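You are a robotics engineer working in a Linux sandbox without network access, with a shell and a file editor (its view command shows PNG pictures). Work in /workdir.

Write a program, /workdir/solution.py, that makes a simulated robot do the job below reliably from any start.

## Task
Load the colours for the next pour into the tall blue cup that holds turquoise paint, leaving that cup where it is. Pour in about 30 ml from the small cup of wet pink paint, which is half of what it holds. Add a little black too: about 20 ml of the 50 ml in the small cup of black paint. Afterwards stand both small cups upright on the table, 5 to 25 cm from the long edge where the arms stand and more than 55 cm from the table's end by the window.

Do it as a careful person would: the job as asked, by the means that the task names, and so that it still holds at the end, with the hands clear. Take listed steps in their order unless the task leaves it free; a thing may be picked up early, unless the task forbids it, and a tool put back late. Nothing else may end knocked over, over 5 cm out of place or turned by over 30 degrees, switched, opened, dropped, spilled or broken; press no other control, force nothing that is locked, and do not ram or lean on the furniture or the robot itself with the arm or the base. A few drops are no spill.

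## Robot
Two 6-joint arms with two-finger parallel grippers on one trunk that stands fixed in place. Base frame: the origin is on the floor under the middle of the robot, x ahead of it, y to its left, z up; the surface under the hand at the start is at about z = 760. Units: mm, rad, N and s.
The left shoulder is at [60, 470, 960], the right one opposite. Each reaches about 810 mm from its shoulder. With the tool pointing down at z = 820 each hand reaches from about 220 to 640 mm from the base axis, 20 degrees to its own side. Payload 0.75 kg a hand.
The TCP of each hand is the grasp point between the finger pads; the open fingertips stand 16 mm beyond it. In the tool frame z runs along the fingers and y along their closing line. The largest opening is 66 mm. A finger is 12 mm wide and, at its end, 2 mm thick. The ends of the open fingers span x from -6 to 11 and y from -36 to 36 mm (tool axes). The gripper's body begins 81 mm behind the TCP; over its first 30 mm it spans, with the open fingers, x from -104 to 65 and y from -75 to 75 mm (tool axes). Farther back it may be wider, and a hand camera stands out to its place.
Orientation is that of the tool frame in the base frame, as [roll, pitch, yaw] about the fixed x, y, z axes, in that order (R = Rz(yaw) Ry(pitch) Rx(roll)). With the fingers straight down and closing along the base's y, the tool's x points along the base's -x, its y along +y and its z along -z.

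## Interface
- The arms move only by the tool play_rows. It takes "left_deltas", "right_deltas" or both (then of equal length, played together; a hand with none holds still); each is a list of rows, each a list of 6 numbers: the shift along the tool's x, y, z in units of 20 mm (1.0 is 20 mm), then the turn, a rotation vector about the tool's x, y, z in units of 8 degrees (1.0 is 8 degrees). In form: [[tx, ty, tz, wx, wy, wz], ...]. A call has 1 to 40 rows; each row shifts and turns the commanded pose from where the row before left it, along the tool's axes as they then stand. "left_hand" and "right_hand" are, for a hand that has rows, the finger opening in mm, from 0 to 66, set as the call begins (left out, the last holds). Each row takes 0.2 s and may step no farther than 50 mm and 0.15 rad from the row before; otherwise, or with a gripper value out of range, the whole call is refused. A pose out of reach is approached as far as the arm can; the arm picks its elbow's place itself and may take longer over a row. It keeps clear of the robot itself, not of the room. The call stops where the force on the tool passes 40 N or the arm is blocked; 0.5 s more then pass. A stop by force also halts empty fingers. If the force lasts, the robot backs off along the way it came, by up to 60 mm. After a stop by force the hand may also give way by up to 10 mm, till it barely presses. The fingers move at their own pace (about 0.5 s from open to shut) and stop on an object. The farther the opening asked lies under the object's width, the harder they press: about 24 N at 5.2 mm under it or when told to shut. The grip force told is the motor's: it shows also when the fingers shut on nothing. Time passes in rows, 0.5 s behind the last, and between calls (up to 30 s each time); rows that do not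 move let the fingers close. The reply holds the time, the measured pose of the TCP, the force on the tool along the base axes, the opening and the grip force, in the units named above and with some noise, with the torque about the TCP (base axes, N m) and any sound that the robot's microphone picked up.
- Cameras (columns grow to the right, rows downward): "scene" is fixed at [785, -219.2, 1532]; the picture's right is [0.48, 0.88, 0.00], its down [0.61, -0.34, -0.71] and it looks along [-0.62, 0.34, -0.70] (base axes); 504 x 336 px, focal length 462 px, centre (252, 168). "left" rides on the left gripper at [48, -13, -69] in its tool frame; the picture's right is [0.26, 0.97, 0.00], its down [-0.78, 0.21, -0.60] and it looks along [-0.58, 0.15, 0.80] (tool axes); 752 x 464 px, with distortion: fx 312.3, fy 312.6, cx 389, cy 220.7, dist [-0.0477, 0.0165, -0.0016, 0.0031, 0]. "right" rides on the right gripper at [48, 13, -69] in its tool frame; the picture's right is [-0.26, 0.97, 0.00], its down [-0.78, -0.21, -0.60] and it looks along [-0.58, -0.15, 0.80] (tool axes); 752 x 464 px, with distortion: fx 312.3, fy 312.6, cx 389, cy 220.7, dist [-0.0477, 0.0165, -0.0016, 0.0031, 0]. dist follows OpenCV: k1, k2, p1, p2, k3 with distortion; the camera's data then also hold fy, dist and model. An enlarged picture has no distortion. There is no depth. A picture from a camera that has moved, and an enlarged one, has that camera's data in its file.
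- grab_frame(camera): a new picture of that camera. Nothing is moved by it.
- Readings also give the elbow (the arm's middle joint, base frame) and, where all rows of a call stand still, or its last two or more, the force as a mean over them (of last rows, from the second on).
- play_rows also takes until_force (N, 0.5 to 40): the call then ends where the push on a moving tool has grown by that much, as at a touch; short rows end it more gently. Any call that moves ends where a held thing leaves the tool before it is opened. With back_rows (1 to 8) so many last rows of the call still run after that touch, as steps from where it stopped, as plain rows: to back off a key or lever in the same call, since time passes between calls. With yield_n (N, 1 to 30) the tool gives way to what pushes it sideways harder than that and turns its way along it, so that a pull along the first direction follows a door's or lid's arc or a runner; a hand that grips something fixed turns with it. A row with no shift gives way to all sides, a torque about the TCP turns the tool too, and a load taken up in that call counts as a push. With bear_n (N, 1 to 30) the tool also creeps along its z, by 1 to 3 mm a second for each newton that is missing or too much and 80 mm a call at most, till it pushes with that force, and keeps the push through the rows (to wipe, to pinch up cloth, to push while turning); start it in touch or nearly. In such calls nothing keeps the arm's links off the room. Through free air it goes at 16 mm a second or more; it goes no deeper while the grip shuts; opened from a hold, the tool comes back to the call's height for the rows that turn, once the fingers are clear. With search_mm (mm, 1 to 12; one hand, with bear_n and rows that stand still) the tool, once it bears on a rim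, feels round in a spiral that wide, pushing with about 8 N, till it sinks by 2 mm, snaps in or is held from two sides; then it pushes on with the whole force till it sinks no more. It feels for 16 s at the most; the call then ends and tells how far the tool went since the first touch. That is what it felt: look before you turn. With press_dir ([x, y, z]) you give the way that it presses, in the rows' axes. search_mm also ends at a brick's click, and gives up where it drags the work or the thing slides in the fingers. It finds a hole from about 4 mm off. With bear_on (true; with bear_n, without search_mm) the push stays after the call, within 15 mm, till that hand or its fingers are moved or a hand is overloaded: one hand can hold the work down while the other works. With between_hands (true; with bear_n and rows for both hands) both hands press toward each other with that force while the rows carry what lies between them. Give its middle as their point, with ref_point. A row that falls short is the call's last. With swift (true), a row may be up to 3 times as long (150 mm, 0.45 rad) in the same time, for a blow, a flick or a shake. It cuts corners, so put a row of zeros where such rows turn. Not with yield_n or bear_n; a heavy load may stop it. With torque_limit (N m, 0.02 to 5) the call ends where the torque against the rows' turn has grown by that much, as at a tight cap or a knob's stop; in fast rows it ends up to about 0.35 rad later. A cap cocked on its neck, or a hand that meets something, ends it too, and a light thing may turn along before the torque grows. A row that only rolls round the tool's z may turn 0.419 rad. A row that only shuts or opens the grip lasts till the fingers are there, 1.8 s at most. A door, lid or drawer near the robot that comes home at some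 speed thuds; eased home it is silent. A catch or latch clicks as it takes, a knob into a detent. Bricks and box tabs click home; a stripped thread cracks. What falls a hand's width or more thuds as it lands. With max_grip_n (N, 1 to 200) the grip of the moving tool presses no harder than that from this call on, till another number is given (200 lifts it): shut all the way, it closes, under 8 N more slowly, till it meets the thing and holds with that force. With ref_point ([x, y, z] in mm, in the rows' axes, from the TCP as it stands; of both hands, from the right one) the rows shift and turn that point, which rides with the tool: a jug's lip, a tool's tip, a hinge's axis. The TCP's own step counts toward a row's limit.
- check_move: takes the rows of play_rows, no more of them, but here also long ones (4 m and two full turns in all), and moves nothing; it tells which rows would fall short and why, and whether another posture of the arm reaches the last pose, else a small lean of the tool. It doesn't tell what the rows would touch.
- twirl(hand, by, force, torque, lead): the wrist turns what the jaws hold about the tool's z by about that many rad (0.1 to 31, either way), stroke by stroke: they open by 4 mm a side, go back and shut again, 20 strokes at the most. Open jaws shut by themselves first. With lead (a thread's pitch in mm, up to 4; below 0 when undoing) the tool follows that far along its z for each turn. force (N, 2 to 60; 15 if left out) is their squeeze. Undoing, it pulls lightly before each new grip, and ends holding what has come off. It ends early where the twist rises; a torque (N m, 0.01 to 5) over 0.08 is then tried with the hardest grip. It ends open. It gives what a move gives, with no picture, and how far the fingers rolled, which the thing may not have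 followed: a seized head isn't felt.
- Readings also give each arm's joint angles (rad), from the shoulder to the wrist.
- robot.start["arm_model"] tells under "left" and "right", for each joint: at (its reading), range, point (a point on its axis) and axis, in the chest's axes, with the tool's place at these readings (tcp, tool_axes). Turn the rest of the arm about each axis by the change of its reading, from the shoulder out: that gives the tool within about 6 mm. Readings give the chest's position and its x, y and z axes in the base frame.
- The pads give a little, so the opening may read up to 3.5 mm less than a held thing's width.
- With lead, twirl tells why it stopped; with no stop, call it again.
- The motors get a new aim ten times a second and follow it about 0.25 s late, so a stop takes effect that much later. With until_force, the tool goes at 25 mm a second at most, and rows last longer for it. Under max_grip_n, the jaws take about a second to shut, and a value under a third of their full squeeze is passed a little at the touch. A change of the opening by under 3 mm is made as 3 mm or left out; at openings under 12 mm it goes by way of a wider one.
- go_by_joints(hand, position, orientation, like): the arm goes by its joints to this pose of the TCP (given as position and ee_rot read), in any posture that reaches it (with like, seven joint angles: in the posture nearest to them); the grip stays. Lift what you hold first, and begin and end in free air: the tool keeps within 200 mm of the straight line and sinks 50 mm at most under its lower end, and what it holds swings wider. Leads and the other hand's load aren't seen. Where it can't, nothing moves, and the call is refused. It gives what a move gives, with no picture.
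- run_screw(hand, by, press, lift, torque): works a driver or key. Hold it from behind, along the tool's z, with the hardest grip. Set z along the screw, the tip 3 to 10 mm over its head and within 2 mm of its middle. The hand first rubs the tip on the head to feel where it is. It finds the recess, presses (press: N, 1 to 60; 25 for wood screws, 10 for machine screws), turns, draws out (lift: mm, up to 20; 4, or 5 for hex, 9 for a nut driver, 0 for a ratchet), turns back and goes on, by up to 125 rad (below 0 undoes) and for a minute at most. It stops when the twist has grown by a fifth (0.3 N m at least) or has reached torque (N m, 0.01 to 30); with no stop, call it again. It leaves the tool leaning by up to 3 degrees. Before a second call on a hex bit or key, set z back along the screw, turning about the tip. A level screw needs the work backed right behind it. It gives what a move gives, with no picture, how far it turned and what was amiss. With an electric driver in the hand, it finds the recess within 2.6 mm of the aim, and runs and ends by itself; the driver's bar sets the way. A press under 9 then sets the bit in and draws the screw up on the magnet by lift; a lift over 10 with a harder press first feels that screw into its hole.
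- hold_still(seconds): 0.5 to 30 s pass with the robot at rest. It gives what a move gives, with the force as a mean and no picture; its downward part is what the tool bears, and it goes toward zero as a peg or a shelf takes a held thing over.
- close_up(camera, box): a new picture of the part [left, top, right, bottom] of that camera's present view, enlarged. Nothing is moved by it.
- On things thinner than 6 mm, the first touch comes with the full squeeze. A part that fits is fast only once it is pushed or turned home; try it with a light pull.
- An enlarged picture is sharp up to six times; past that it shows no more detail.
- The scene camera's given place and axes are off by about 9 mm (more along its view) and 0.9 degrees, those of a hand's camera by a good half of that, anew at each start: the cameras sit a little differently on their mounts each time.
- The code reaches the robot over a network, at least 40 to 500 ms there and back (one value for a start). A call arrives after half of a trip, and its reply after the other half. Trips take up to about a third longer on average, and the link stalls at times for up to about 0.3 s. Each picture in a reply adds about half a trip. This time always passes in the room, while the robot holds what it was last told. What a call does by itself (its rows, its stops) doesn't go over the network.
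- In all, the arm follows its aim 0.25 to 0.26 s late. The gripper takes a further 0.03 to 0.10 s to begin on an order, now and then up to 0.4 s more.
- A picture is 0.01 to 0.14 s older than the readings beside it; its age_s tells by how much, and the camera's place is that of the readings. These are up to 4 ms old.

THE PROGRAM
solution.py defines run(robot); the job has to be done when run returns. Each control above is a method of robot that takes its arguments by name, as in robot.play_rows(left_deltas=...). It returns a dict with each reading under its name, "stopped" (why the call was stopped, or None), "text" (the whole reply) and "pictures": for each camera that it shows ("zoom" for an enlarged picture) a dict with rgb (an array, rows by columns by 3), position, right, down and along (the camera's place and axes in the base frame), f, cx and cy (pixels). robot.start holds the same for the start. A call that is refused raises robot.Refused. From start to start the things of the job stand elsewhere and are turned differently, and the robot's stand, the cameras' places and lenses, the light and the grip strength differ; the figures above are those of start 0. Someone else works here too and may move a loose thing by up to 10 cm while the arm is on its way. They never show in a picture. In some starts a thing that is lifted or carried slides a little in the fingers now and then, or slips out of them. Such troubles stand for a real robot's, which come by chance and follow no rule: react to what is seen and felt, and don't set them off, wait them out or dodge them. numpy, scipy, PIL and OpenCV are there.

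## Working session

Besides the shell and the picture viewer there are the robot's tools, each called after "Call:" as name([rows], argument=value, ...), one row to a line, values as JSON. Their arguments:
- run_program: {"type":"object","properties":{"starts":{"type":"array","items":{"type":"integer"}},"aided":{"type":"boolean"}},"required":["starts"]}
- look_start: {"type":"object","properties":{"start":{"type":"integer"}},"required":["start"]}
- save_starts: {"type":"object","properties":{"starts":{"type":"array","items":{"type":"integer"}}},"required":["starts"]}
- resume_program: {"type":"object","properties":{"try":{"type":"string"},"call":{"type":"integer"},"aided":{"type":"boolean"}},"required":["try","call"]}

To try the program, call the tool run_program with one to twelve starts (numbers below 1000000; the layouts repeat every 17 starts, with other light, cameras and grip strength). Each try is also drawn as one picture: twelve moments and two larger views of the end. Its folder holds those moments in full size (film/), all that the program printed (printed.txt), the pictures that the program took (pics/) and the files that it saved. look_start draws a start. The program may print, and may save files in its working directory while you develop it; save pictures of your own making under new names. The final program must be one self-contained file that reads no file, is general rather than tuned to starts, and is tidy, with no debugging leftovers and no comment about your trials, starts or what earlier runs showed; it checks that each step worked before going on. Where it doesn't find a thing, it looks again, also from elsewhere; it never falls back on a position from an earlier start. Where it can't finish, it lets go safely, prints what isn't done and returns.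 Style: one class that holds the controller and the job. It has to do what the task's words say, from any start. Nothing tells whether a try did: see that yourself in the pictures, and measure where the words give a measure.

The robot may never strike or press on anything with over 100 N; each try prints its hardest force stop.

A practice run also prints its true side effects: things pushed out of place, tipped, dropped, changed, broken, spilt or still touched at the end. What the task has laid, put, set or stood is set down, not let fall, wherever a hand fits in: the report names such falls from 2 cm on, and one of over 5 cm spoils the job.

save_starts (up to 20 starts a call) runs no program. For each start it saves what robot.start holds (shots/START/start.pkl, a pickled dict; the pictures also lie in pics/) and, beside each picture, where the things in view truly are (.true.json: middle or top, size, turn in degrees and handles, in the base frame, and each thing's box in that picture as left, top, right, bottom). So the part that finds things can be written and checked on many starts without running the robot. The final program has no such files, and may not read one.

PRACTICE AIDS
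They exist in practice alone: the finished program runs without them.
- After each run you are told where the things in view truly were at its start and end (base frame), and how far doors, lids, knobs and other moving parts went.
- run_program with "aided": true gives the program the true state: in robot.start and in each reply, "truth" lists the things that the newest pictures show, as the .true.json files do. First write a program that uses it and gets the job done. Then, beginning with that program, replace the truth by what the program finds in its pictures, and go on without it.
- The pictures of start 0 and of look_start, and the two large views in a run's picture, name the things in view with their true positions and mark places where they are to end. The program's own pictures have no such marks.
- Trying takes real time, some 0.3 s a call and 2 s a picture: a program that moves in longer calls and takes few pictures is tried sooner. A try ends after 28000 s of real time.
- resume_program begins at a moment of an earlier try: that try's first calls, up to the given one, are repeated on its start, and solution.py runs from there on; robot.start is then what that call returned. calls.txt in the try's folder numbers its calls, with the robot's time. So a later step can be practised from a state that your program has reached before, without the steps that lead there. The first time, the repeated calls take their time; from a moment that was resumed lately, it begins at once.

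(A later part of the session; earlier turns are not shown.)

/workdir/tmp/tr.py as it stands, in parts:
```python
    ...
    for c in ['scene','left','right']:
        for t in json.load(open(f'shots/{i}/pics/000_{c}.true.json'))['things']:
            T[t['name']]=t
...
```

View /workdir/tmp/lefts.png

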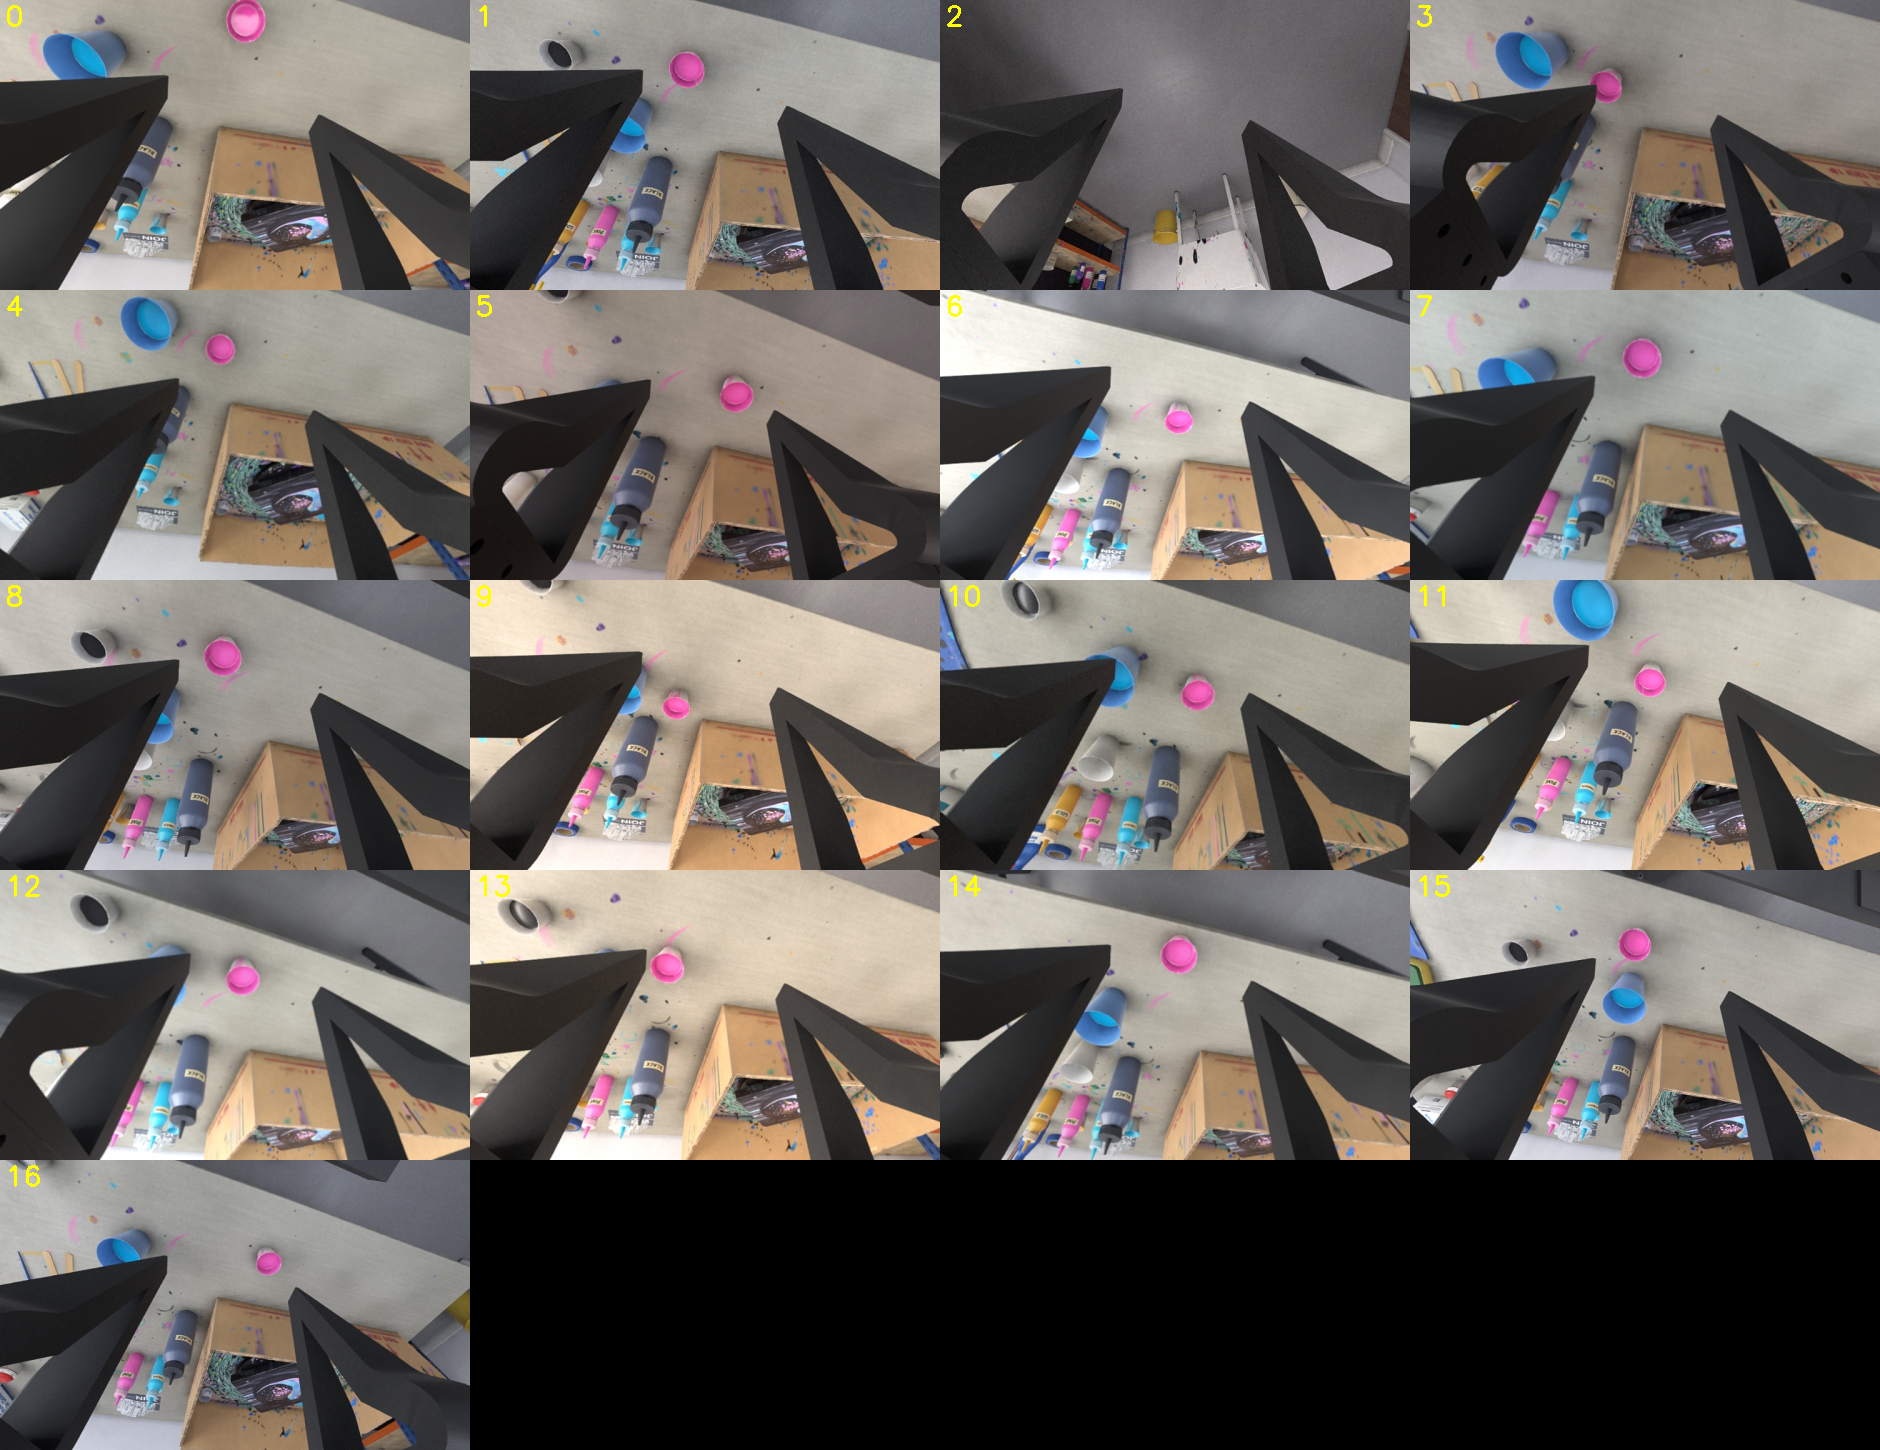

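View /workdir/tmp/rights.png

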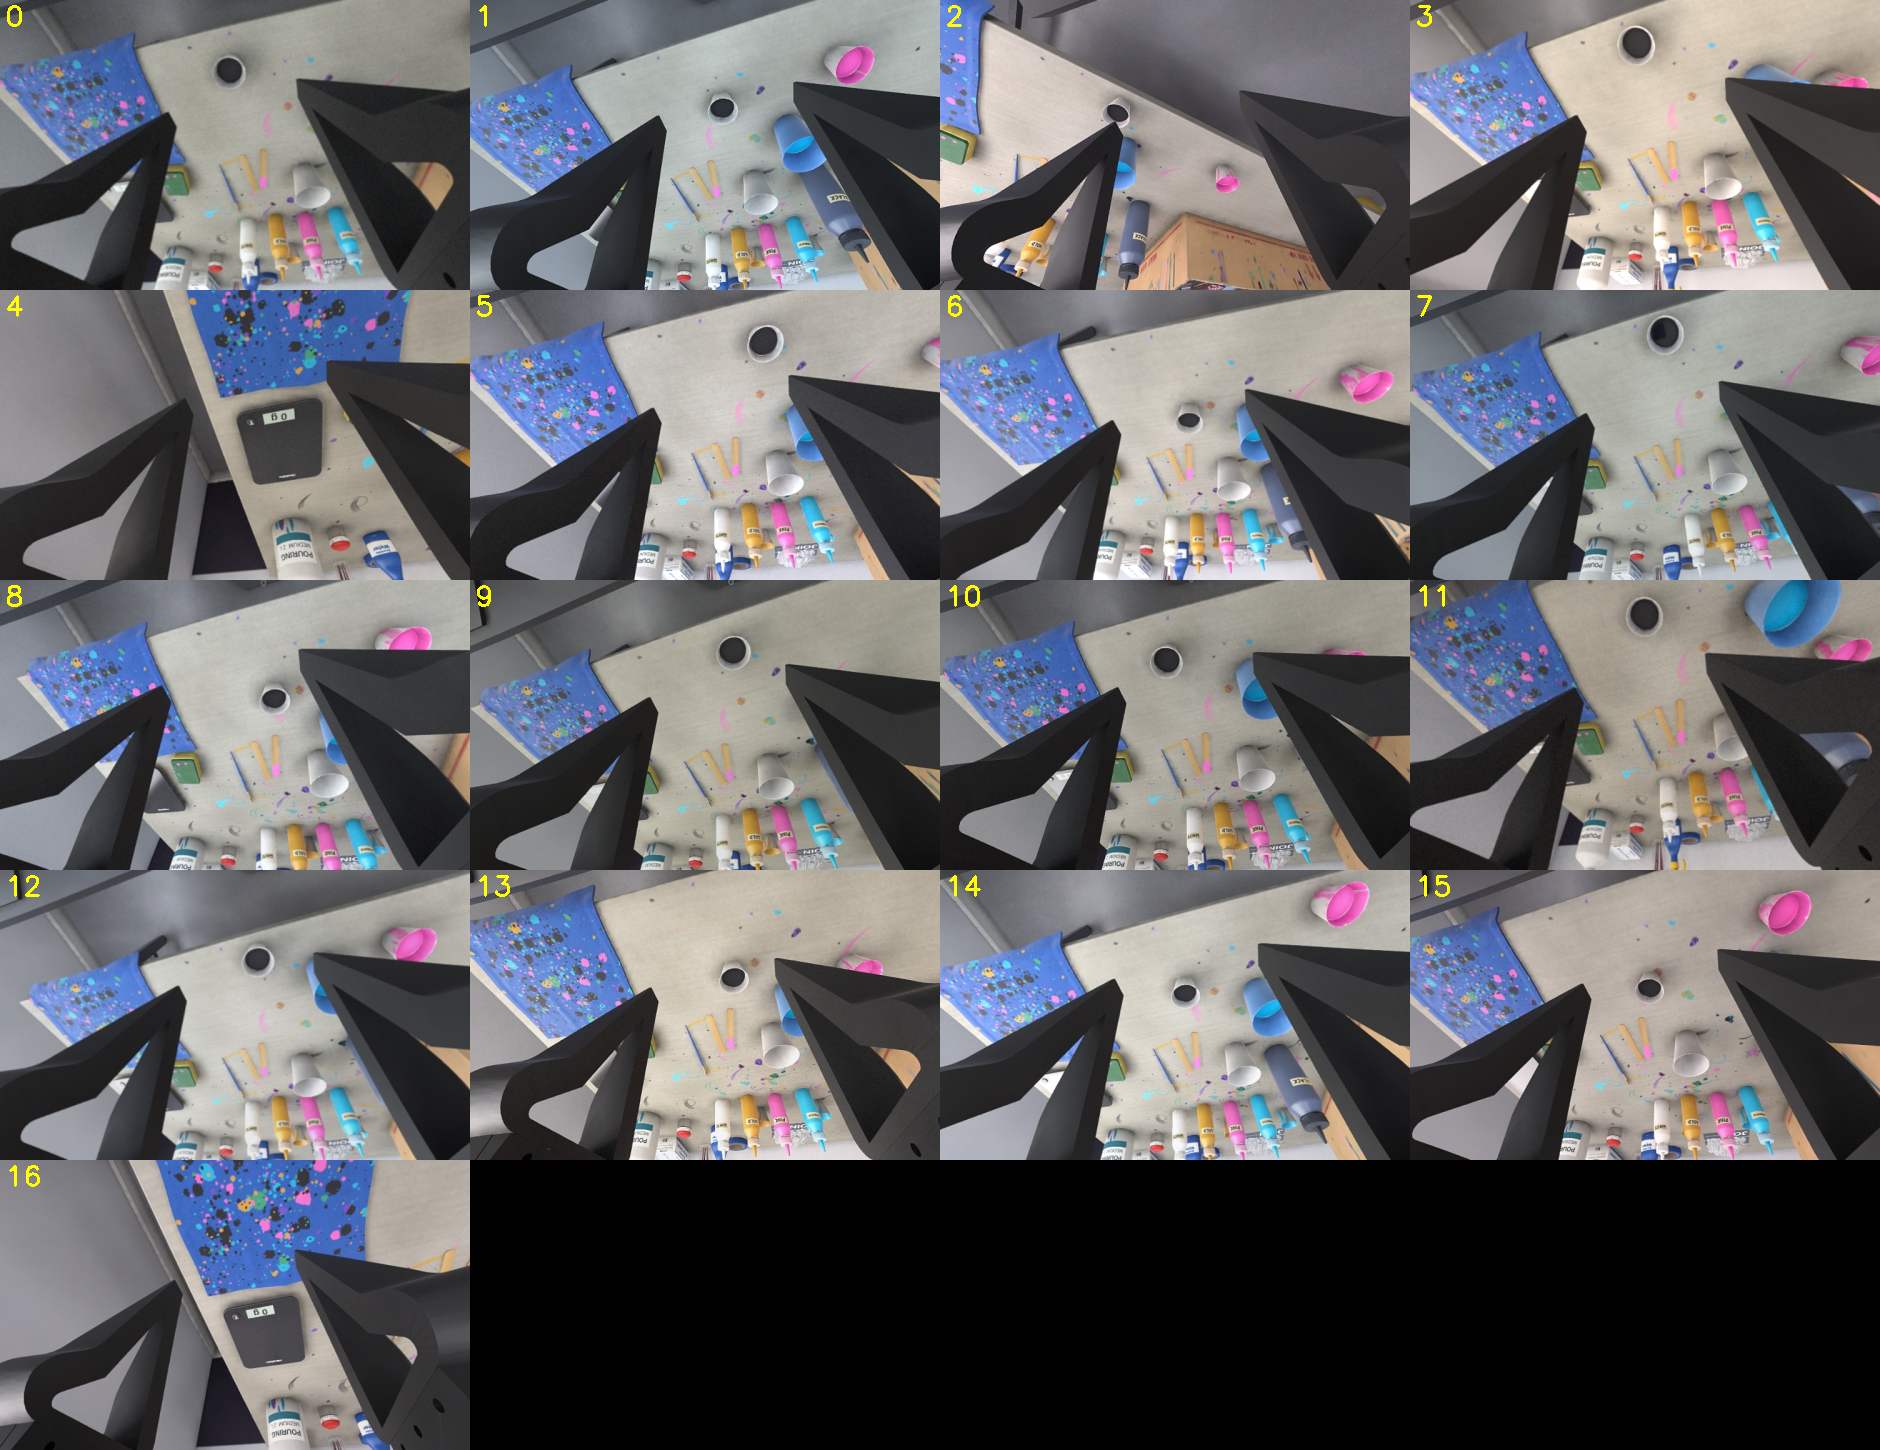

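```bash
cd /workdir; cat > tmp/cam.py <<'E'
import pickle,json,numpy as np
from scipy.spatial.transform import Rotation as Ro
np.set_printoptions(precision=2,suppress=True,linewidth=200)
for i in range(17):
    s=pickle.load(open(f'shots/{i}/start.pkl','rb'))
    for h in ['left','right']:
        p=s['pictures'][h]; R=Ro.from_euler('xyz',s[h+'_ee_rot']).as_matrix()
        print(i,h[0],R.T@(p['position']-np.array(s[h+'_position'])),R.T@p['right'],R.T@p['along'],p['f'],p['cx'],p['cy'],p['rgb'].shape[:2],np.array(p.get('dist',[]))[:2], s[h+'_width'])
s=pickle.load(open(f'shots/4/start.pkl','rb'))
print(s['arm_model'])
E
python3 tmp/cam.py
```

```text
0 l [ 47.43 -12.49 -69.15] [0.26 0.97 0.  ] [-0.58  0.15  0.8 ] 312.3 389.0 220.7 (464, 752) [-0.05  0.02] 65.9
0 r [ 47.42  13.54 -69.51] [-0.26  0.97 -0.  ] [-0.58 -0.15  0.8 ] 312.3 389.0 220.7 (464, 752) [-0.05  0.02] 65.9
1 l [ 47.76 -12.58 -68.98] [0.26 0.97 0.  ] [-0.58  0.15  0.8 ] 312.3 389.0 220.7 (464, 752) [-0.05  0.02] 66.0
1 r [ 48.37  12.53 -69.52] [-0.26  0.97  0.  ] [-0.58 -0.15  0.8 ] 312.3 389.0 220.7 (464, 752) [-0.05  0.02] 66.0
2 l [ 47.78 -12.62 -69.1 ] [0.25 0.97 0.  ] [-0.58  0.15  0.8 ] 312.3 389.0 220.7 (464, 752) [-0.05  0.02] 66.0
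2 r [ 46.74  12.37 -69.81] [-0.26  0.97  0.  ] [-0.58 -0.16  0.8 ] 312.3 389.0 220.7 (464, 752) [-0.05  0.02] 66.0
3 l [ 47.88 -12.53 -69.37] [0.26 0.97 0.  ] [-0.58  0.15  0.8 ] 312.3 389.0 220.7 (464, 752) [-0.05  0.02] 66.0
3 r [ 47.66  13.5  -69.64] [-0.26  0.97 -0.  ] [-0.58 -0.15  0.8 ] 312.3 389.0 220.7 (464, 752) [-0.05  0.02] 66.0
4 l [ 47.54 -12.71 -69.34] [ 0.26  0.97 -0.  ] [-0.58  0.15  0.8 ] 312.3 389.0 220.7 (464, 752) [-0.05  0.02] 66.0
4 r [ 46.78  12.22 -69.46] [-0.26  0.97  0.  ] [-0.58 -0.15  0.8 ] 312.3 389.0 220.7 (464, 752) [-0.05  0.02] 66.0
5 l [ 47.79 -12.73 -68.95] [0.25 0.97 0.  ] [-0.58  0.15  0.8 ] 312.3 389.0 220.7 (464, 752) [-0.05  0.02] 66.0
5 r [ 48.15  13.84 -69.61] [-0.26  0.97  0.  ] [-0.58 -0.15  0.8 ] 312.3 389.0 220.7 (464, 752) [-0.05  0.02] 66.0
6 l [ 47.92 -12.55 -69.25] [0.25 0.97 0.  ] [-0.58  0.15  0.8 ] 312.3 389.0 220.7 (464, 752) [-0.05  0.02] 66.0
6 r [ 47.78  13.53 -69.69] [-0.26  0.97 -0.  ] [-0.58 -0.15  0.8 ] 312.3 389.0 220.7 (464, 752) [-0.05  0.02] 66.0
7 l [ 48.04 -12.43 -69.12] [ 0.26  0.97 -0.  ] [-0.58  0.15  0.8 ] 312.3 389.0 220.7 (464, 752) [-0.05  0.02] 66.0
7 r [ 49.07  12.4  -69.72] [-0.26  0.97 -0.  ] [-0.58 -0.15  0.8 ] 312.3 389.0 220.7 (464, 752) [-0.05  0.02] 66.0
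8 l [ 47.87 -12.58 -69.38] [0.26 0.97 0.  ] [-0.58  0.15  0.8 ] 312.3 389.0 220.7 (464, 752) [-0.05  0.02] 66.0
8 r [ 48.48  11.78 -69.53] [-0.25  0.97 -0.  ] [-0.58 -0.15  0.8 ] 312.3 389.0 220.7 (464, 752) [-0.05  0.02] 66.0
9 l [ 47.72 -12.58 -69.17] [ 0.26  0.97 -0.  ] [-0.58  0.15  0.8 ] 312.3 389.0 220.7 (464, 752) [-0.05  0.02] 66.0
9 r [ 48.35  13.5  -69.73] [-0.26  0.97 -0.  ] [-0.58 -0.15  0.8 ] 312.3 389.0 220.7 (464, 752) [-0.05  0.02] 66.0
10 l [ 47.76 -12.88 -69.38] [ 0.26  0.97 -0.  ] [-0.58  0.15  0.8 ] 312.3 389.0 220.7 (464, 752) [-0.05  0.02] 66.1
10 r [ 48.54  13.29 -69.8 ] [-0.26  0.97 -0.  ] [-0.58 -0.15  0.8 ] 312.3 389.0 220.7 (464, 752) [-0.05  0.02] 66.1
11 l [ 50.35 -13.3  -67.12] [ 0.26  0.97 -0.  ] [-0.58  0.15  0.8 ] 312.3 389.0 220.7 (464, 752) [-0.05  0.02] 66.0
11 r [ 47.48  11.54 -69.52] [-0.26  0.97 -0.  ] [-0.58 -0.15  0.8 ] 312.3 389.0 220.7 (464, 752) [-0.05  0.02] 66.0
12 l [ 47.86 -13.04 -69.11] [ 0.26  0.97 -0.  ] [-0.58  0.15  0.8 ] 312.3 389.0 220.7 (464, 752) [-0.05  0.02] 65.9
12 r [ 47.66  11.68 -69.51] [-0.26  0.97 -0.  ] [-0.58 -0.15  0.8 ] 312.3 389.0 220.7 (464, 752) [-0.05  0.02] 65.9
13 l [ 47.82 -12.63 -69.18] [ 0.26  0.97 -0.  ] [-0.58  0.15  0.8 ] 312.3 389.0 220.7 (464, 752) [-0.05  0.02] 66.1
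13 r [ 46.8   12.97 -69.78] [-0.26  0.97  0.  ] [-0.58 -0.15  0.8 ] 312.3 389.0 220.7 (464, 752) [-0.05  0.02] 66.1
14 l [ 47.54 -12.73 -69.12] [ 0.25  0.97 -0.  ] [-0.58  0.15  0.8 ] 312.3 389.0 220.7 (464, 752) [-0.05  0.02] 65.9
14 r [ 48.07  13.38 -69.78] [-0.26  0.97 -0.  ] [-0.58 -0.15  0.8 ] 312.3 389.0 220.7 (464, 752) [-0.05  0.02] 65.9
15 l [ 47.89 -12.64 -69.39] [0.26 0.97 0.  ] [-0.58  0.15  0.8 ] 312.3 389.0 220.7 (464, 752) [-0.05  0.02] 66.1
15 r [ 47.52  11.48 -69.36] [-0.26  0.97  0.  ] [-0.58 -0.15  0.8 ] 312.3 389.0 220.7 (464, 752) [-0.05  0.02] 66.1
16 l [ 47.66 -12.62 -69.05] [0.26 0.97 0.  ] [-0.58  0.15  0.8 ] 312.3 389.0 220.7 (464, 752) [-0.05  0.02] 65.9
16 r [ 46.57  12.11 -69.59] [-0.25  0.97 -0.  ] [-0.58 -0.15  0.8 ] 312.3 389.0 220.7 (464, 752) [-0.05  0.02] 65.9
{'left': {'at': [0.39776, -0.24051, 0.0, 1.36816, 0.00017, 2.02092, 0.39898], 'range': [[-3.05433, 3.05433], [-1.81514, 1.22173], [0.0, 0.0], [0.03491, 3.10669], [-3.05433, 3.05433], [-1.8326, 2.19911], [-3.05433, 3.05433]], 'point': [[60.0, 470.0, -48.0], [60.0, 470.0, 0.0], [60.0, 470.0, 0.0], [47.5, 475.3, 305.6], [214.0, 405.3, 391.3], [297.3, 370.3, 434.2], [296.6, 370.6, 329.4]], 'axis': [[0.0, 0.0, -1.0], [0.3873, 0.922, 0.0], [0.0, 0.0, 0.0], [0.3873, 0.922, 0.0], [-0.8329, 0.3499, -0.4288], [0.3874, 0.9219, -0.0002], [0.0065, -0.0026, 1.0]], 'slides': [False, False, False, False, False, False, False], 'tcp': [296.1, 370.8, 234.4], 'tool_axes': [[-1.0, -0.002, 0.0057], [-0.002, 1.0, 0.0026], [-0.0057, 0.0026, -1.0]]}, 'right': {'at': [-0.00122, -0.0672, 0.0, 1.72892, -0.00157, 1.49226, 0.00209], 'range': [[-3.05433, 3.05433], [-1.81514, 1.22173], [0.0, 0.0], [0.03491, 3.10669], [-3.05433, 3.05433], [-1.8326, 2.19911], [-3.05433, 3.05433]], 'point': [[60.0, -470.0, -48.1],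 [60.0, -470.0, 0.0], [60.0, -470.0, 0.0], [99.2, -470.0, 303.3], [298.4, -470.3, 285.2], [398.0, -470.4, 276.1], [396.7, -470.6, 171.4]], 'axis': [[0.0, 0.0, 1.0], [0.0012, 1.0, 0.0], [0.0, 0.0, 0.0], [0.0012, 1.0, 0.0], [0.9959, -0.0012, -0.0907], [0.0011, 1.0, -0.0015], [-0.0123, -0.0015, -0.9999]], 'slides': [False, False, False, False, False, False, False], 'tcp': [395.6, -470.7, 76.4], 'tool_axes': [[-0.9999, 0.0041, 0.0115], [0.004, 1.0, -0.0016], [-0.0115, -0.0015, -0.9999]]}}
```

```bash
cd /workdir; cat > solution.py <<'E'
import numpy as np, pickle
def run(robot):
    import os,sys
    print(os.getcwd(), sys.path, os.listdir('.'))
    print([a for a in dir(robot) if not a.startswith('_')])
    print(robot.start.get('truth'))
    r=robot.grab_frame(camera='scene'); print(r['text'], r.keys())
    for box in ([290,220,370,305],[365,160,410,210],[175,250,220,300]):
        r=robot.close_up(camera='scene',box=box); print(r['text'], {k:(v if k!='rgb' else v.shape) for k,v in r['pictures']['zoom'].items()})
    r=robot.close_up(camera='left',box=[350,0,440,80]); print(r['text'], {k:(v if k!='rgb' else v.shape) for k,v in r['pictures']['zoom'].items()})
    r=robot.close_up(camera='right',box=[320,70,410,160]); print(r['text'], {k:(v if k!='rgb' else v.shape) for k,v in r['pictures']['zoom'].items()})
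    r=robot.close_up(camera='right',box=[0,0,752,464]); print(r['text'], {k:(v if k!='rgb' else v.shape) for k,v in r['pictures']['zoom'].items()})
    r=robot.check_move(left_deltas=[[0,0,5,0,0,0],[0,0,0,0,5,0],[-30,0,0,0,0,0]]); print(r)
    r=robot.play_rows(left_deltas=[[0,0,0.5,0,0,0]]*2); print(r['text'], r['pictures'].keys(), r.keys())
    r=robot.hold_still(seconds=0.5); print(r['text'])
E
```

```text
(no output)
```

Call:
run_program(starts=[0], aided=true)

```text
start 0: the program ran to its end; ended at 3 s after 10 calls; force stops 0; side effects: none; picture: runs/003_start0/film.png
truly, at the start (base frame, mm): used cup with dried pink paint middle [337.0, 358.0, 790.0], turned -115.0 degrees; blue rinsing cup middle [447.0, 109.0, 815.0], turned 21.0 degrees; table front edge top [405.0, 500.0, 760.0], turned -90.0 degrees; small paint cup middle [337.0, -91.0, 788.0], turned -13.0 degrees; black paint bottle nozzle cap middle [627.0, 200.0, 978.0], turned -105.0 degrees; black paint bottle middle [627.0, 200.0, 864.0], turned -105.0 degrees
truly, at the end (base frame, mm): used cup with dried pink paint middle [337.0, 358.0, 790.0], turned -115.0 degrees; blue rinsing cup middle [447.0, 109.0, 815.0], turned 21.0 degrees; table front edge top [405.0, 500.0, 760.0], turned -90.0 degrees; small paint cup middle [337.0, -91.0, 788.0], turned -13.0 degrees; black paint bottle nozzle cap middle [627.0, 200.0, 978.0], turned -105.0 degrees; black paint bottle middle [627.0, 200.0, 864.0], turned -105.0 degrees
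': [405.0, 500.0, 760.0], 'size': [1240.0, 250.0], 'yaw': -90.0}, {'name': 'small paint cup', 'centre': [337.0, -91.0, 788.0], 'size': [57.0, 56.0, 56.0], 'yaw': -13.0, 'tilt': 0, 'foot_top_z': [760.0, 816.0]}, {'name': 'black paint bottle nozzle cap', 'centre': [627.0, 200.0, 978.0], 'size': [51.0, 51.0, 46.0], 'yaw': -105.0, 'tilt': 0, 'foot_top_z': [955.0, 1001.0]}, {'name': 'black paint bottle', 'centre': [627.0, 200.0, 864.0], 'size': [75.0, 75.0, 208.0], 'yaw': -105.0, 'tilt': 0, 'foot_top_z': [760.0, 968.0]}], 'pictures': {}}
clock: 2.1
left_position: [340.2, 342.8, 1099.9]
left_ee_rot: [3.136, -0.012, 3.141]
left_ft_force: [8.3, -3.9, 7.2]
left_wrist_torque: [0.2, 0.25, 0.01]
left_width: 65.9
left_gripper_force: 0.0
left_joint angles: [0.426, -0.155, 0.0, 1.613, 0.0, 1.7, 0.426]
left_elbow: [71.1, 465.1, 1265.8]
right_position: [284.8, -55.0, 1075.6]
right_ee_rot: [-3.131, -0.005, -3.14]
right_ft_force: [3.3, 5.8, 5.2]
right_wrist_torque: [-0.34, 0.13, 0.0]
right_width: 65.9
right_gripper_force: 0.1
right_joint angles: [1.073, 0.445, 0.0, 0.892, 0.0, 1.819, 1.072]
right_elbow: [146.9, -309.1, 1205.1]
left joints allow a turn about the tool's z of: [3.491, -2.618]
chest position: [0.0, -0.2, 960.0]
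chest axes: [[1.0, 0.0, 0.0], [0.0, 1.0, 0.0], [0.0, 0.0, 1.0]] dict_keys([]) dict_keys(['stopped', 'text', 'clock', 'left_position', 'left_ee_rot', 'left_ft_force', 'left_wrist_torque', 'left_width', 'left_gripper_force', 'left_joint angles', 'left_elbow', 'right_position', 'right_ee_rot', 'right_ft_force', 'right_wrist_torque', 'right_width', 'right_gripper_force', 'right_joint angles', 'right_elbow', "left joints allow a turn about the tool's z of", 'chest position', 'chest axes', 'truth', 'pictures'])
clock: 3.2
left_position: [340.3, 342.7, 1099.2]
left_ee_rot: [3.135, -0.012, -3.141]
left_ft_force: [8.9, -4.8, 6.7]
left_mean force: [8.07, -4.51, 7.35]
left_wrist_torque: [0.16, 0.26, 0.04]
left_width: 65.9
left_gripper_force: 0.0
left_joint angles: [0.426, -0.155, 0.0, 1.614, 0.0, 1.698, 0.426]
left_elbow: [71.1, 465.1, 1265.8]
right_position: [284.8, -55.0, 1075.5]
right_ee_rot: [-3.131, -0.005, -3.14]
right_ft_force: [2.9, 5.3, 4.6]
right_mean force: [3.12, 5.69, 4.63]
right_wrist_torque: [-0.3, 0.15, 0.02]
right_width: 65.9
right_gripper_force: 0.0
right_joint angles: [1.073, 0.445, 0.0, 0.892, 0.0, 1.819, 1.072]
right_elbow: [146.9, -309.1, 1205.1]
chest position: [0.0, -0.2, 960.0]
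chest axes: [[1.0, 0.0, 0.0], [0.0, 1.0, 0.0], [0.0, 0.0, 1.0]]
```

```bash
cd /workdir; ls -R runs/003_start0; cat runs/003_start0/calls.txt; cut -c1-700 runs/003_start0/printed.txt | grep -v '^left_\|^right_\|^chest' | head -40
```

```text
runs/003_start0:
calls.txt
film
film.png
pics
printed.txt
solution.py

runs/003_start0/film:
00_0s.png
01_0s.png
02_0s.png
03_0s.png
04_0s.png
05_0s.png
06_0s.png
07_0s.png
08_0s.png
09_3s.png
10_3s.png
11_3s.png

runs/003_start0/pics:
000_left.json
000_left.png
000_right.json
000_right.png
000_scene.json
000_scene.png
001_scene.json
001_scene.png
002_zoom.json
002_zoom.png
003_zoom.json
003_zoom.png
004_zoom.json
004_zoom.png
005_zoom.json
005_zoom.png
006_zoom.json
006_zoom.png
007_zoom.json
007_zoom.png
1 0.1 s grab_frame
2 0.2 s close_up
3 0.3 s close_up
4 0.5 s close_up
5 0.6 s close_up
6 0.7 s close_up
7 0.9 s close_up
8 1.1 s check_move
9 2.1 s play_rows
10 3.2 s hold_still
['Refused', 'start']
[{'name': 'used cup with dried pink paint', 'centre': [337.0, 358.0, 790.0], 'size': [63.0, 61.0, 61.0], 'yaw': -115.0, 'tilt': 0, 'foot_top_z': [760.0, 821.0]}, {'name': 'blue rinsing cup', 'centre': [447.0, 109.0, 815.0], 'size': [89.0, 87.0, 110.0], 'yaw': 21.0, 'tilt': 0, 'foot_top_z': [760.0, 870.0]}, {'name': 'table front edge', 'top': [405.0, 500.0, 760.0], 'size': [1240.0, 250.0], 'yaw': -90.0}, {'name': 'small paint cup', 'centre': [337.0, -91.0, 788.0], 'size': [57.0, 56.0, 56.0], 'yaw': -13.0, 'tilt': 0, 'foot_top_z': [760.0, 816.0]}, {'name': 'black paint bottle nozzle cap', 'centre': [627.0, 200.0, 978.0], 'size': [51.0, 51.0, 46.0], 'yaw': -105.0, 'tilt': 0, 'foot_top_z': [955.
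taken dict_keys(['stopped', 'text', 'taken', 'truth', 'pictures'])
3.95 times; it has an f, cx and cy of its own {'position': array([ 785. , -219.2, 1532. ]), 'right': array([0.4837, 0.8752, 0.    ]), 'down': array([ 0.6149, -0.3398, -0.7116]), 'along': array([-0.6229,  0.3442, -0.7026]), 'f': 1824.6, 'cx': -56.3, 'cy': -205.6, 'age_s': 0.108, 'rgb': (336, 504, 3)}
6.72 times; it has an f, cx and cy of its own {'position': array([ 785. , -219.2, 1532. ]), 'right': array([0.4837, 0.8752, 0.    ]), 'down': array([ 0.6149, -0.3398, -0.7116]), 'along': array([-0.6229,  0.3442, -0.7026]), 'f': 3101.8, 'cx': -658.6, 'cy': 53.8, 'age_s': 0.094, 'rgb': (336, 504, 3)}
6.72 times; it has an f, cx and cy of its own {'position': array([ 785. , -219.2, 1532. ]), 'right': array([0.4837, 0.8752, 0.    ]), 'down': array([ 0.6149, -0.3398, -0.7116]), 'along': array([-0.6229,  0.3442, -0.7026]), 'f': 3101.8, 'cx': 618.2, 'cy': -551.0, 'age_s': 0.114, 'rgb': (336, 504, 3)}
5.53 times; it has an f, cx and cy of its own {'position': array([ 291.3,  330.9, 1190.4]), 'right': array([-0.2574,  0.9663,  0.0064]), 'down': array([0.7799, 0.2038, 0.5917]), 'along': array([ 0.5705,  0.1573, -0.8062]), 'f': 1725.6, 'cx': 345.4, 'cy': 1240.7, 'age_s': 0.107, 'rgb': (459, 752, 3)}
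5.01 times; it has an f, cx and cy of its own {'position': array([ 237.7,  -40.8, 1145.3]), 'right': array([ 0.2539,  0.9672, -0.0111]), 'down': array([ 0.7789, -0.1977,  0.5951]), 'along': array([ 0.5734, -0.1598, -0.8036]), 'f': 1564.6, 'cx': 499.0, 'cy': 762.9, 'age_s': 0.094, 'rgb': (459, 752, 3)}
0.96 times; it has an f, cx and cy of its own {'position': array([ 237.7,  -40.8, 1145.3]), 'right': array([ 0.2539,  0.9672, -0.0111]), 'down': array([ 0.7789, -0.1977,  0.5951]), 'along': array([ 0.5734, -0.1598, -0.8036]), 'f': 299.3, 'cx': 393.1, 'cy': 216.9, 'age_s': 0.101, 'rgb': (459, 752, 3)}
{'stopped': None, 'text': 'left hand would fall short: row 3 (row 3: joint 5 at its end (1 is at the shoulder); short by 371.0 mm and 0.0 rad; no clear posture reaches the last pose from here)', 'left hand would fall short': 'row 3 (row 3: joint 5 at its end (1 is at the shoulder); short by 371.0 mm and 0.0 rad; no clear posture reaches the last pose from here)', 'truth': [{'name': 'used cup with dried pink paint', 'centre': [337.0, 358.0, 790.0], 'size': [63.0, 61.0, 61.0], 'yaw': -115.0, 'tilt': 0, 'foot_top_z': [760.0, 821.0]}, {'name': 'blue rinsing cup', 'centre': [447.0, 109.0, 815.0], 'size': [89.0, 87.0, 110.0], 'yaw': 21.0, 'tilt': 0, 'foot_top_z': [760.0, 870.0]}, {'name': 'table f
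clock: 2.1
left joints allow a turn about the tool's z of: [3.491, -2.618]
clock: 3.2
```

```bash
cd /workdir; python3 -c "
import cv2,numpy as np
r=lambda n:cv2.imread(f'runs/003_start0/pics/00{n}_zoom.png')
a=np.hstack([r(2),r(3),r(4)]);b=np.hstack([r(5),r(6)]);b=cv2.copyMakeBorder(b,0,0,0,8,0)
cv2.imwrite('tmp/a.png',np.vstack([a,b]))"
```

```text
(no output)
```

View /workdir/tmp/a.png

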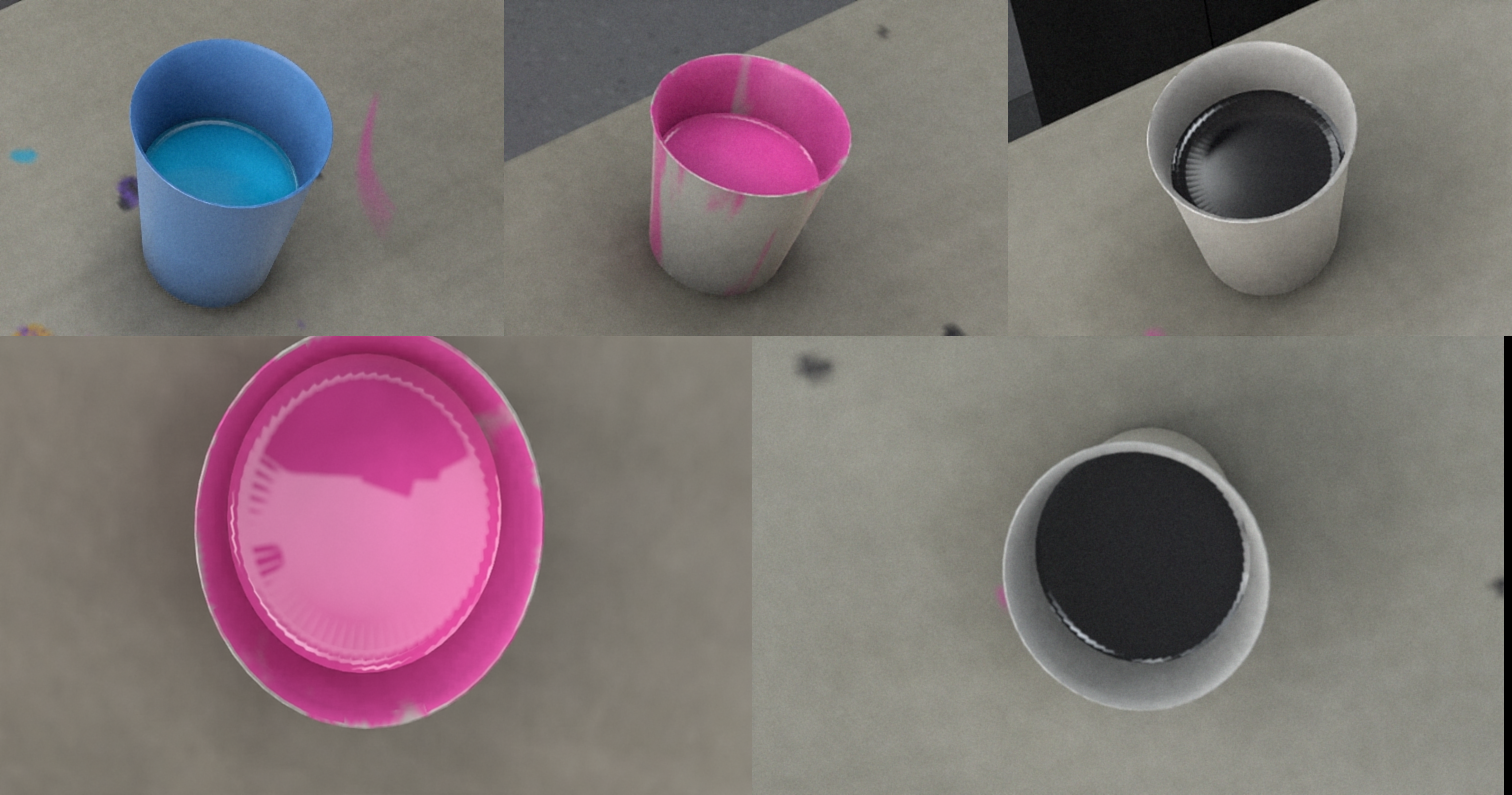

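```bash
cd /workdir; cat > tmp/tri.py <<'E'
import pickle,numpy as np
def ray(i,u,v):
    p=pickle.load(open(f'shots/{i}/start.pkl','rb'))['pictures']['scene']
    d=p['right']*(u-p['cx'])/p['f']+p['down']*(v-p['cy'])/p['f']+p['along']
    return p['position'],d/np.linalg.norm(d)
def tri(obs):
    A=np.zeros((3,3));b=np.zeros(3)
    for o in obs:
        c,d=ray(*o);M=np.eye(3)-np.outer(d,d);A+=M;b+=M@c
    return np.linalg.solve(A,b).round()
print('front left top',tri([(4,440,145),(16,453,174),(0,419,98),(7,390,107),(2,447,181),(9,349,102),(11,402,157)]))
print('front left bottom',tri([(0,415,118),(7,387,128),(2,443,196),(9,347,121),(11,399,178)]))
print('back left top',tri([(4,401,65),(16,431,85),(0,322,28)]))
print('front right top',tri([(2,129,144),(3,111,54),(5,192,108),(13,104,78),(14,106,62),(15,72,100)]))
print('pole',tri([(4,237,100),(16,268,82),(2,289,113),(3,335,73),(5,369,143)]))
E
python3 tmp/tri.py
```

```text
front left top [162. 601. 834.]
front left bottom [176. 586. 781.]
back left top [-217.  600.  872.]
front right top [ 179. -614.  827.]
pole [-188.    5.  849.]
```

```bash
cd /workdir; mkdir -p dev; cat > dev/kin.py <<'E'
import numpy as np
from scipy.spatial.transform import Rotation as Rot
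UP=np.array([0,0,1.])
def rz(a):
    a=np.asarray(a,float);c,s,o,l=np.cos(a),np.sin(a),np.zeros_like(a),np.ones_like(a)
    return np.stack([c,-s,o,s,c,o,o,o,l],-1).reshape(a.shape+(3,3))
def ry(a):
    a=np.asarray(a,float);c,s,o,l=np.cos(a),np.sin(a),np.zeros_like(a),np.ones_like(a)
    return np.stack([c,o,s,o,l,o,-s,o,c],-1).reshape(a.shape+(3,3))
def heading(a):
    a=np.asarray(a,float);return np.stack([np.cos(a),np.sin(a),0*a],-1)
SH={'left':np.array([60,470,960.]),'right':np.array([60,-470,960.])}
L1,L2,L3,OFF=305.9,300.,200.,0.1958
LO=np.array([-3.054,-1.815,0.035,-3.054,-1.833,-3.054]);HI=np.array([3.054,1.222,3.107,3.054,2.199,3.054])
def ik(hand,P,R,branch):
    d=P-L3*R[...,2]-SH[hand];az=np.arctan2(d[...,1],d[...,0]);r=np.hypot(d[...,0],d[...,1]);D=np.linalg.norm(d,axis=-1)
    bend=np.pi-np.arccos(np.clip((L1**2+L2**2-D**2)/(2*L1*L2),-1,1))
    lean=np.arctan2(r,d[...,2])-np.arccos(np.clip((L1**2+D**2-L2**2)/(2*L1*D),-1,1))
    M=np.swapaxes(rz(az)@ry(lean+bend),-1,-2)@R
    q5=np.arctan2(branch*M[...,1,2],branch*M[...,0,2]);q6=branch*np.arccos(np.clip(M[...,2,2],-1,1));q7=np.arctan2(branch*M[...,2,1],-branch*M[...,2,0])
    return np.stack([az,lean-OFF,bend+OFF,q5,q6,q7],-1),D
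def like(hand,q):
    s=1 if hand=='right' else -1
    return [float(v) for v in (s*q[0],q[1],0,q[2],s*q[3],q[4],s*q[5])]
def grip_axes(phi):
    c,s=np.cos(phi),np.sin(phi)
    return np.array([[s,0,c],[0,-1,0],[c,0,-s]])
def margin(hand,P,R,branch):
    q,D=ik(hand,P,R,branch)
    m=np.minimum(q-LO,HI-q).min(-1)-0.12
    m=np.minimum(m,np.abs(q[...,4])-0.25);m=np.minimum(m,(L1+L2-12-D)/100)
    m=m.min(-1)
    jump=np.abs(np.diff(q,axis=-2)).max((-1,-2))
    return np.where(jump>1.5,-1,m),q
E
cat > tmp/feas.py <<'E'
import sys;sys.path.insert(0,'dev')
from kin import *
import pickle,json
def truth(i):
    T={}
    for c in ['scene','left','right']:
        for t in json.load(open(f'shots/{i}/pics/000_{c}.true.json'))['things']: T[t['name']]=t
    return [np.array(T[n]['centre'],float) for n in ['used cup with dried pink paint','small paint cup','blue rinsing cup']]
if __name__=='__main__':
  s=pickle.load(open('shots/0/start.pkl','rb'))
  for h in SH:
    print(like(h,ik(h,np.array(s[h+'_position']),Rot.from_euler('xyz',s[h+'_ee_rot']).as_matrix(),1)[0]),s[h+'_joint angles'])
  phi=np.radians(50);G=grip_axes(phi)
  for i in range(17):
    pk,bk,bl=truth(i)
    for nm,c in (('pink',pk),('black',bk)):
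      out=[]
      for h in SH:
        for br in (1,-1):
          al=np.radians(np.arange(-180,180,10.))
          R=(rz(al)@G)[:,None].repeat(3,1)
          P=np.array([c[0],c[1],790])+np.stack([-50*heading(al)+UP*60,0*heading(al),UP*150+0*heading(al)],1)
          mg,qg=margin(h,P,R,br)
          if mg.max()<0: continue
          for psi in np.radians([-90,-60,-30,0,30,60,90]):
            th=np.radians([0,15,30,45,55,65,75])
            be=al+psi
            C=rz(be)[:,None]@ry(th)[None]@rz(-psi)
            lip=np.array([bl[0],bl[1],870])-20*heading(be)[:,None]+UP*np.array([85,70,55,42,40,40,40])[:,None]
            P2=lip-C@(30*heading(psi)+UP*28)
            mp,qp=margin(h,P2,C@G,br)
            side=np.sign(qg[:,-1,3])[:,None]==np.sign(qp[:,0,3])[None]
            m=np.where(side&(np.abs(qg[:,-1,None,5]-qp[None,:,0,5])<2),np.minimum(mg[:,None],mp[None]),-1)
            a,b=np.unravel_index(m.argmax(),m.shape)
            if m[a,b]>0: out.append((h[0],round(np.degrees(psi)),m[a,b]))
      best={}
      for h,p,m in out: best[(h,p)]=max(best.get((h,p),0),m)
      print(i,nm,' '.join(f'{h}{p}:{m:.2f}' for (h,p),m in sorted(best.items())))
E
python3 tmp/feas.py
```

```text
[0.42689367219062513, -0.15450717625537883, 0.0, 1.5400811376803671, -0.0013846342372465775, 1.766527186750775, 0.4271990064243263] [0.426, -0.155, 0.0, 1.541, 0.0, 1.766, 0.426]
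[1.0746395584659851, 0.4442729401225033, 0.0, 0.8895156750153397, -0.0006854166585891294, 1.8194985137469493, 1.0728555946991183] [1.073, 0.445, 0.0, 0.89, 0.0, 1.819, 1.072]
0 pink l-90:0.34 l-60:0.11 l-30:0.50 l0:0.37 l30:0.51 l60:0.09 l90:0.33
0 black l-90:0.25 l-60:0.11 l-30:0.25 l0:0.25 l30:0.22 l60:0.09 l90:0.25
1 pink l-90:0.18 l-30:0.17 l30:0.17 l60:0.01 l90:0.23 r-90:0.02 r-60:0.05 r60:0.01
1 black l-90:0.18 l-30:0.17 l30:0.17 l60:0.01 l90:0.17 r-90:0.02 r-60:0.05 r60:0.01
2 pink r-90:0.28 r-60:0.28 r-30:0.28 r0:0.28 r30:0.28 r60:0.28 r90:0.28
2 black r-90:0.53 r-60:0.31 r-30:0.44 r0:0.64 r30:0.46 r60:0.32 r90:0.51
3 pink l-90:0.37 l-60:0.18 l-30:0.49 l0:0.46 l30:0.50 l60:0.18 l90:0.38
3 black l-90:0.32 l-60:0.18 l-30:0.32 l0:0.32 l30:0.31 l60:0.18 l90:0.32
4 pink l-90:0.63 l-60:0.42 l-30:0.40 l0:0.63 l30:0.39 l60:0.38 l90:0.63
4 black l-90:0.28 l-60:0.28 l-30:0.28 l0:0.28 l30:0.28 l60:0.28 l90:0.28
5 pink l-90:0.25 l-30:0.36 l30:0.36 l60:0.04 l90:0.26
5 black l-90:0.25 l-30:0.36 l30:0.36 l60:0.04 l90:0.26
6 pink 
6 black r-90:0.16 r-60:0.00 r-30:0.01 r60:0.02 r90:0.13
7 pink l-90:0.30 l-30:0.46 l0:0.03 l30:0.45 l60:0.08 l90:0.27
7 black l-90:0.30 l-30:0.35 l0:0.03 l30:0.35 l60:0.08 l90:0.27
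8 pink l-90:0.22 l-30:0.18 l30:0.18 l90:0.22
8 black l-90:0.22 l-30:0.18 l30:0.18 l90:0.21
9 pink l-90:0.26 l-30:0.35 l30:0.37 l90:0.23
9 black l-90:0.26 l-30:0.25 l30:0.26 l90:0.23 r60:0.00
10 pink l-90:0.29 l-60:0.04 l-30:0.47 l0:0.20 l30:0.50 l60:0.10 l90:0.33
10 black l-90:0.22 l-60:0.04 l-30:0.22 l0:0.20 l30:0.22 l60:0.10 l90:0.22 r-90:0.17 r-60:0.02 r60:0.04 r90:0.15
11 pink l-90:0.53 l-60:0.33 l-30:0.41 l0:0.53 l30:0.42 l60:0.38 l90:0.53
11 black l-90:0.35 l-60:0.33 l-30:0.34 l0:0.35 l30:0.35 l60:0.35 l90:0.35
12 pink l-90:0.27 l-60:0.03 l-30:0.36 l30:0.38 l90:0.24
12 black l-90:0.16 l-60:0.03 l-30:0.18 l30:0.16 l90:0.18 r-90:0.26 r-30:0.31 r30:0.29 r90:0.23
13 pink l-90:0.26 l-30:0.25 l30:0.25 l90:0.19
13 black l-90:0.18 l-30:0.17 l30:0.18 l90:0.17 r-90:0.03 r-60:0.05 r60:0.05 r90:0.03
14 pink r-90:0.20 r-30:0.09 r30:0.08 r60:0.01 r90:0.14
14 black r-90:0.20 r-30:0.09 r30:0.08 r60:0.01 r90:0.14
15 pink l-90:0.33 l-60:0.07 l-30:0.49 l0:0.33 l30:0.48 l60:0.08 l90:0.33 r-60:0.10 r60:0.06
15 black r-60:0.10 r60:0.06
16 pink l-90:0.32 l-60:0.08 l-30:0.50 l0:0.22 l30:0.49 l60:0.05 l90:0.30
16 black l-90:0.26 l-60:0.08 l-30:0.24 l0:0.22 l30:0.26 l60:0.05 l90:0.24
```

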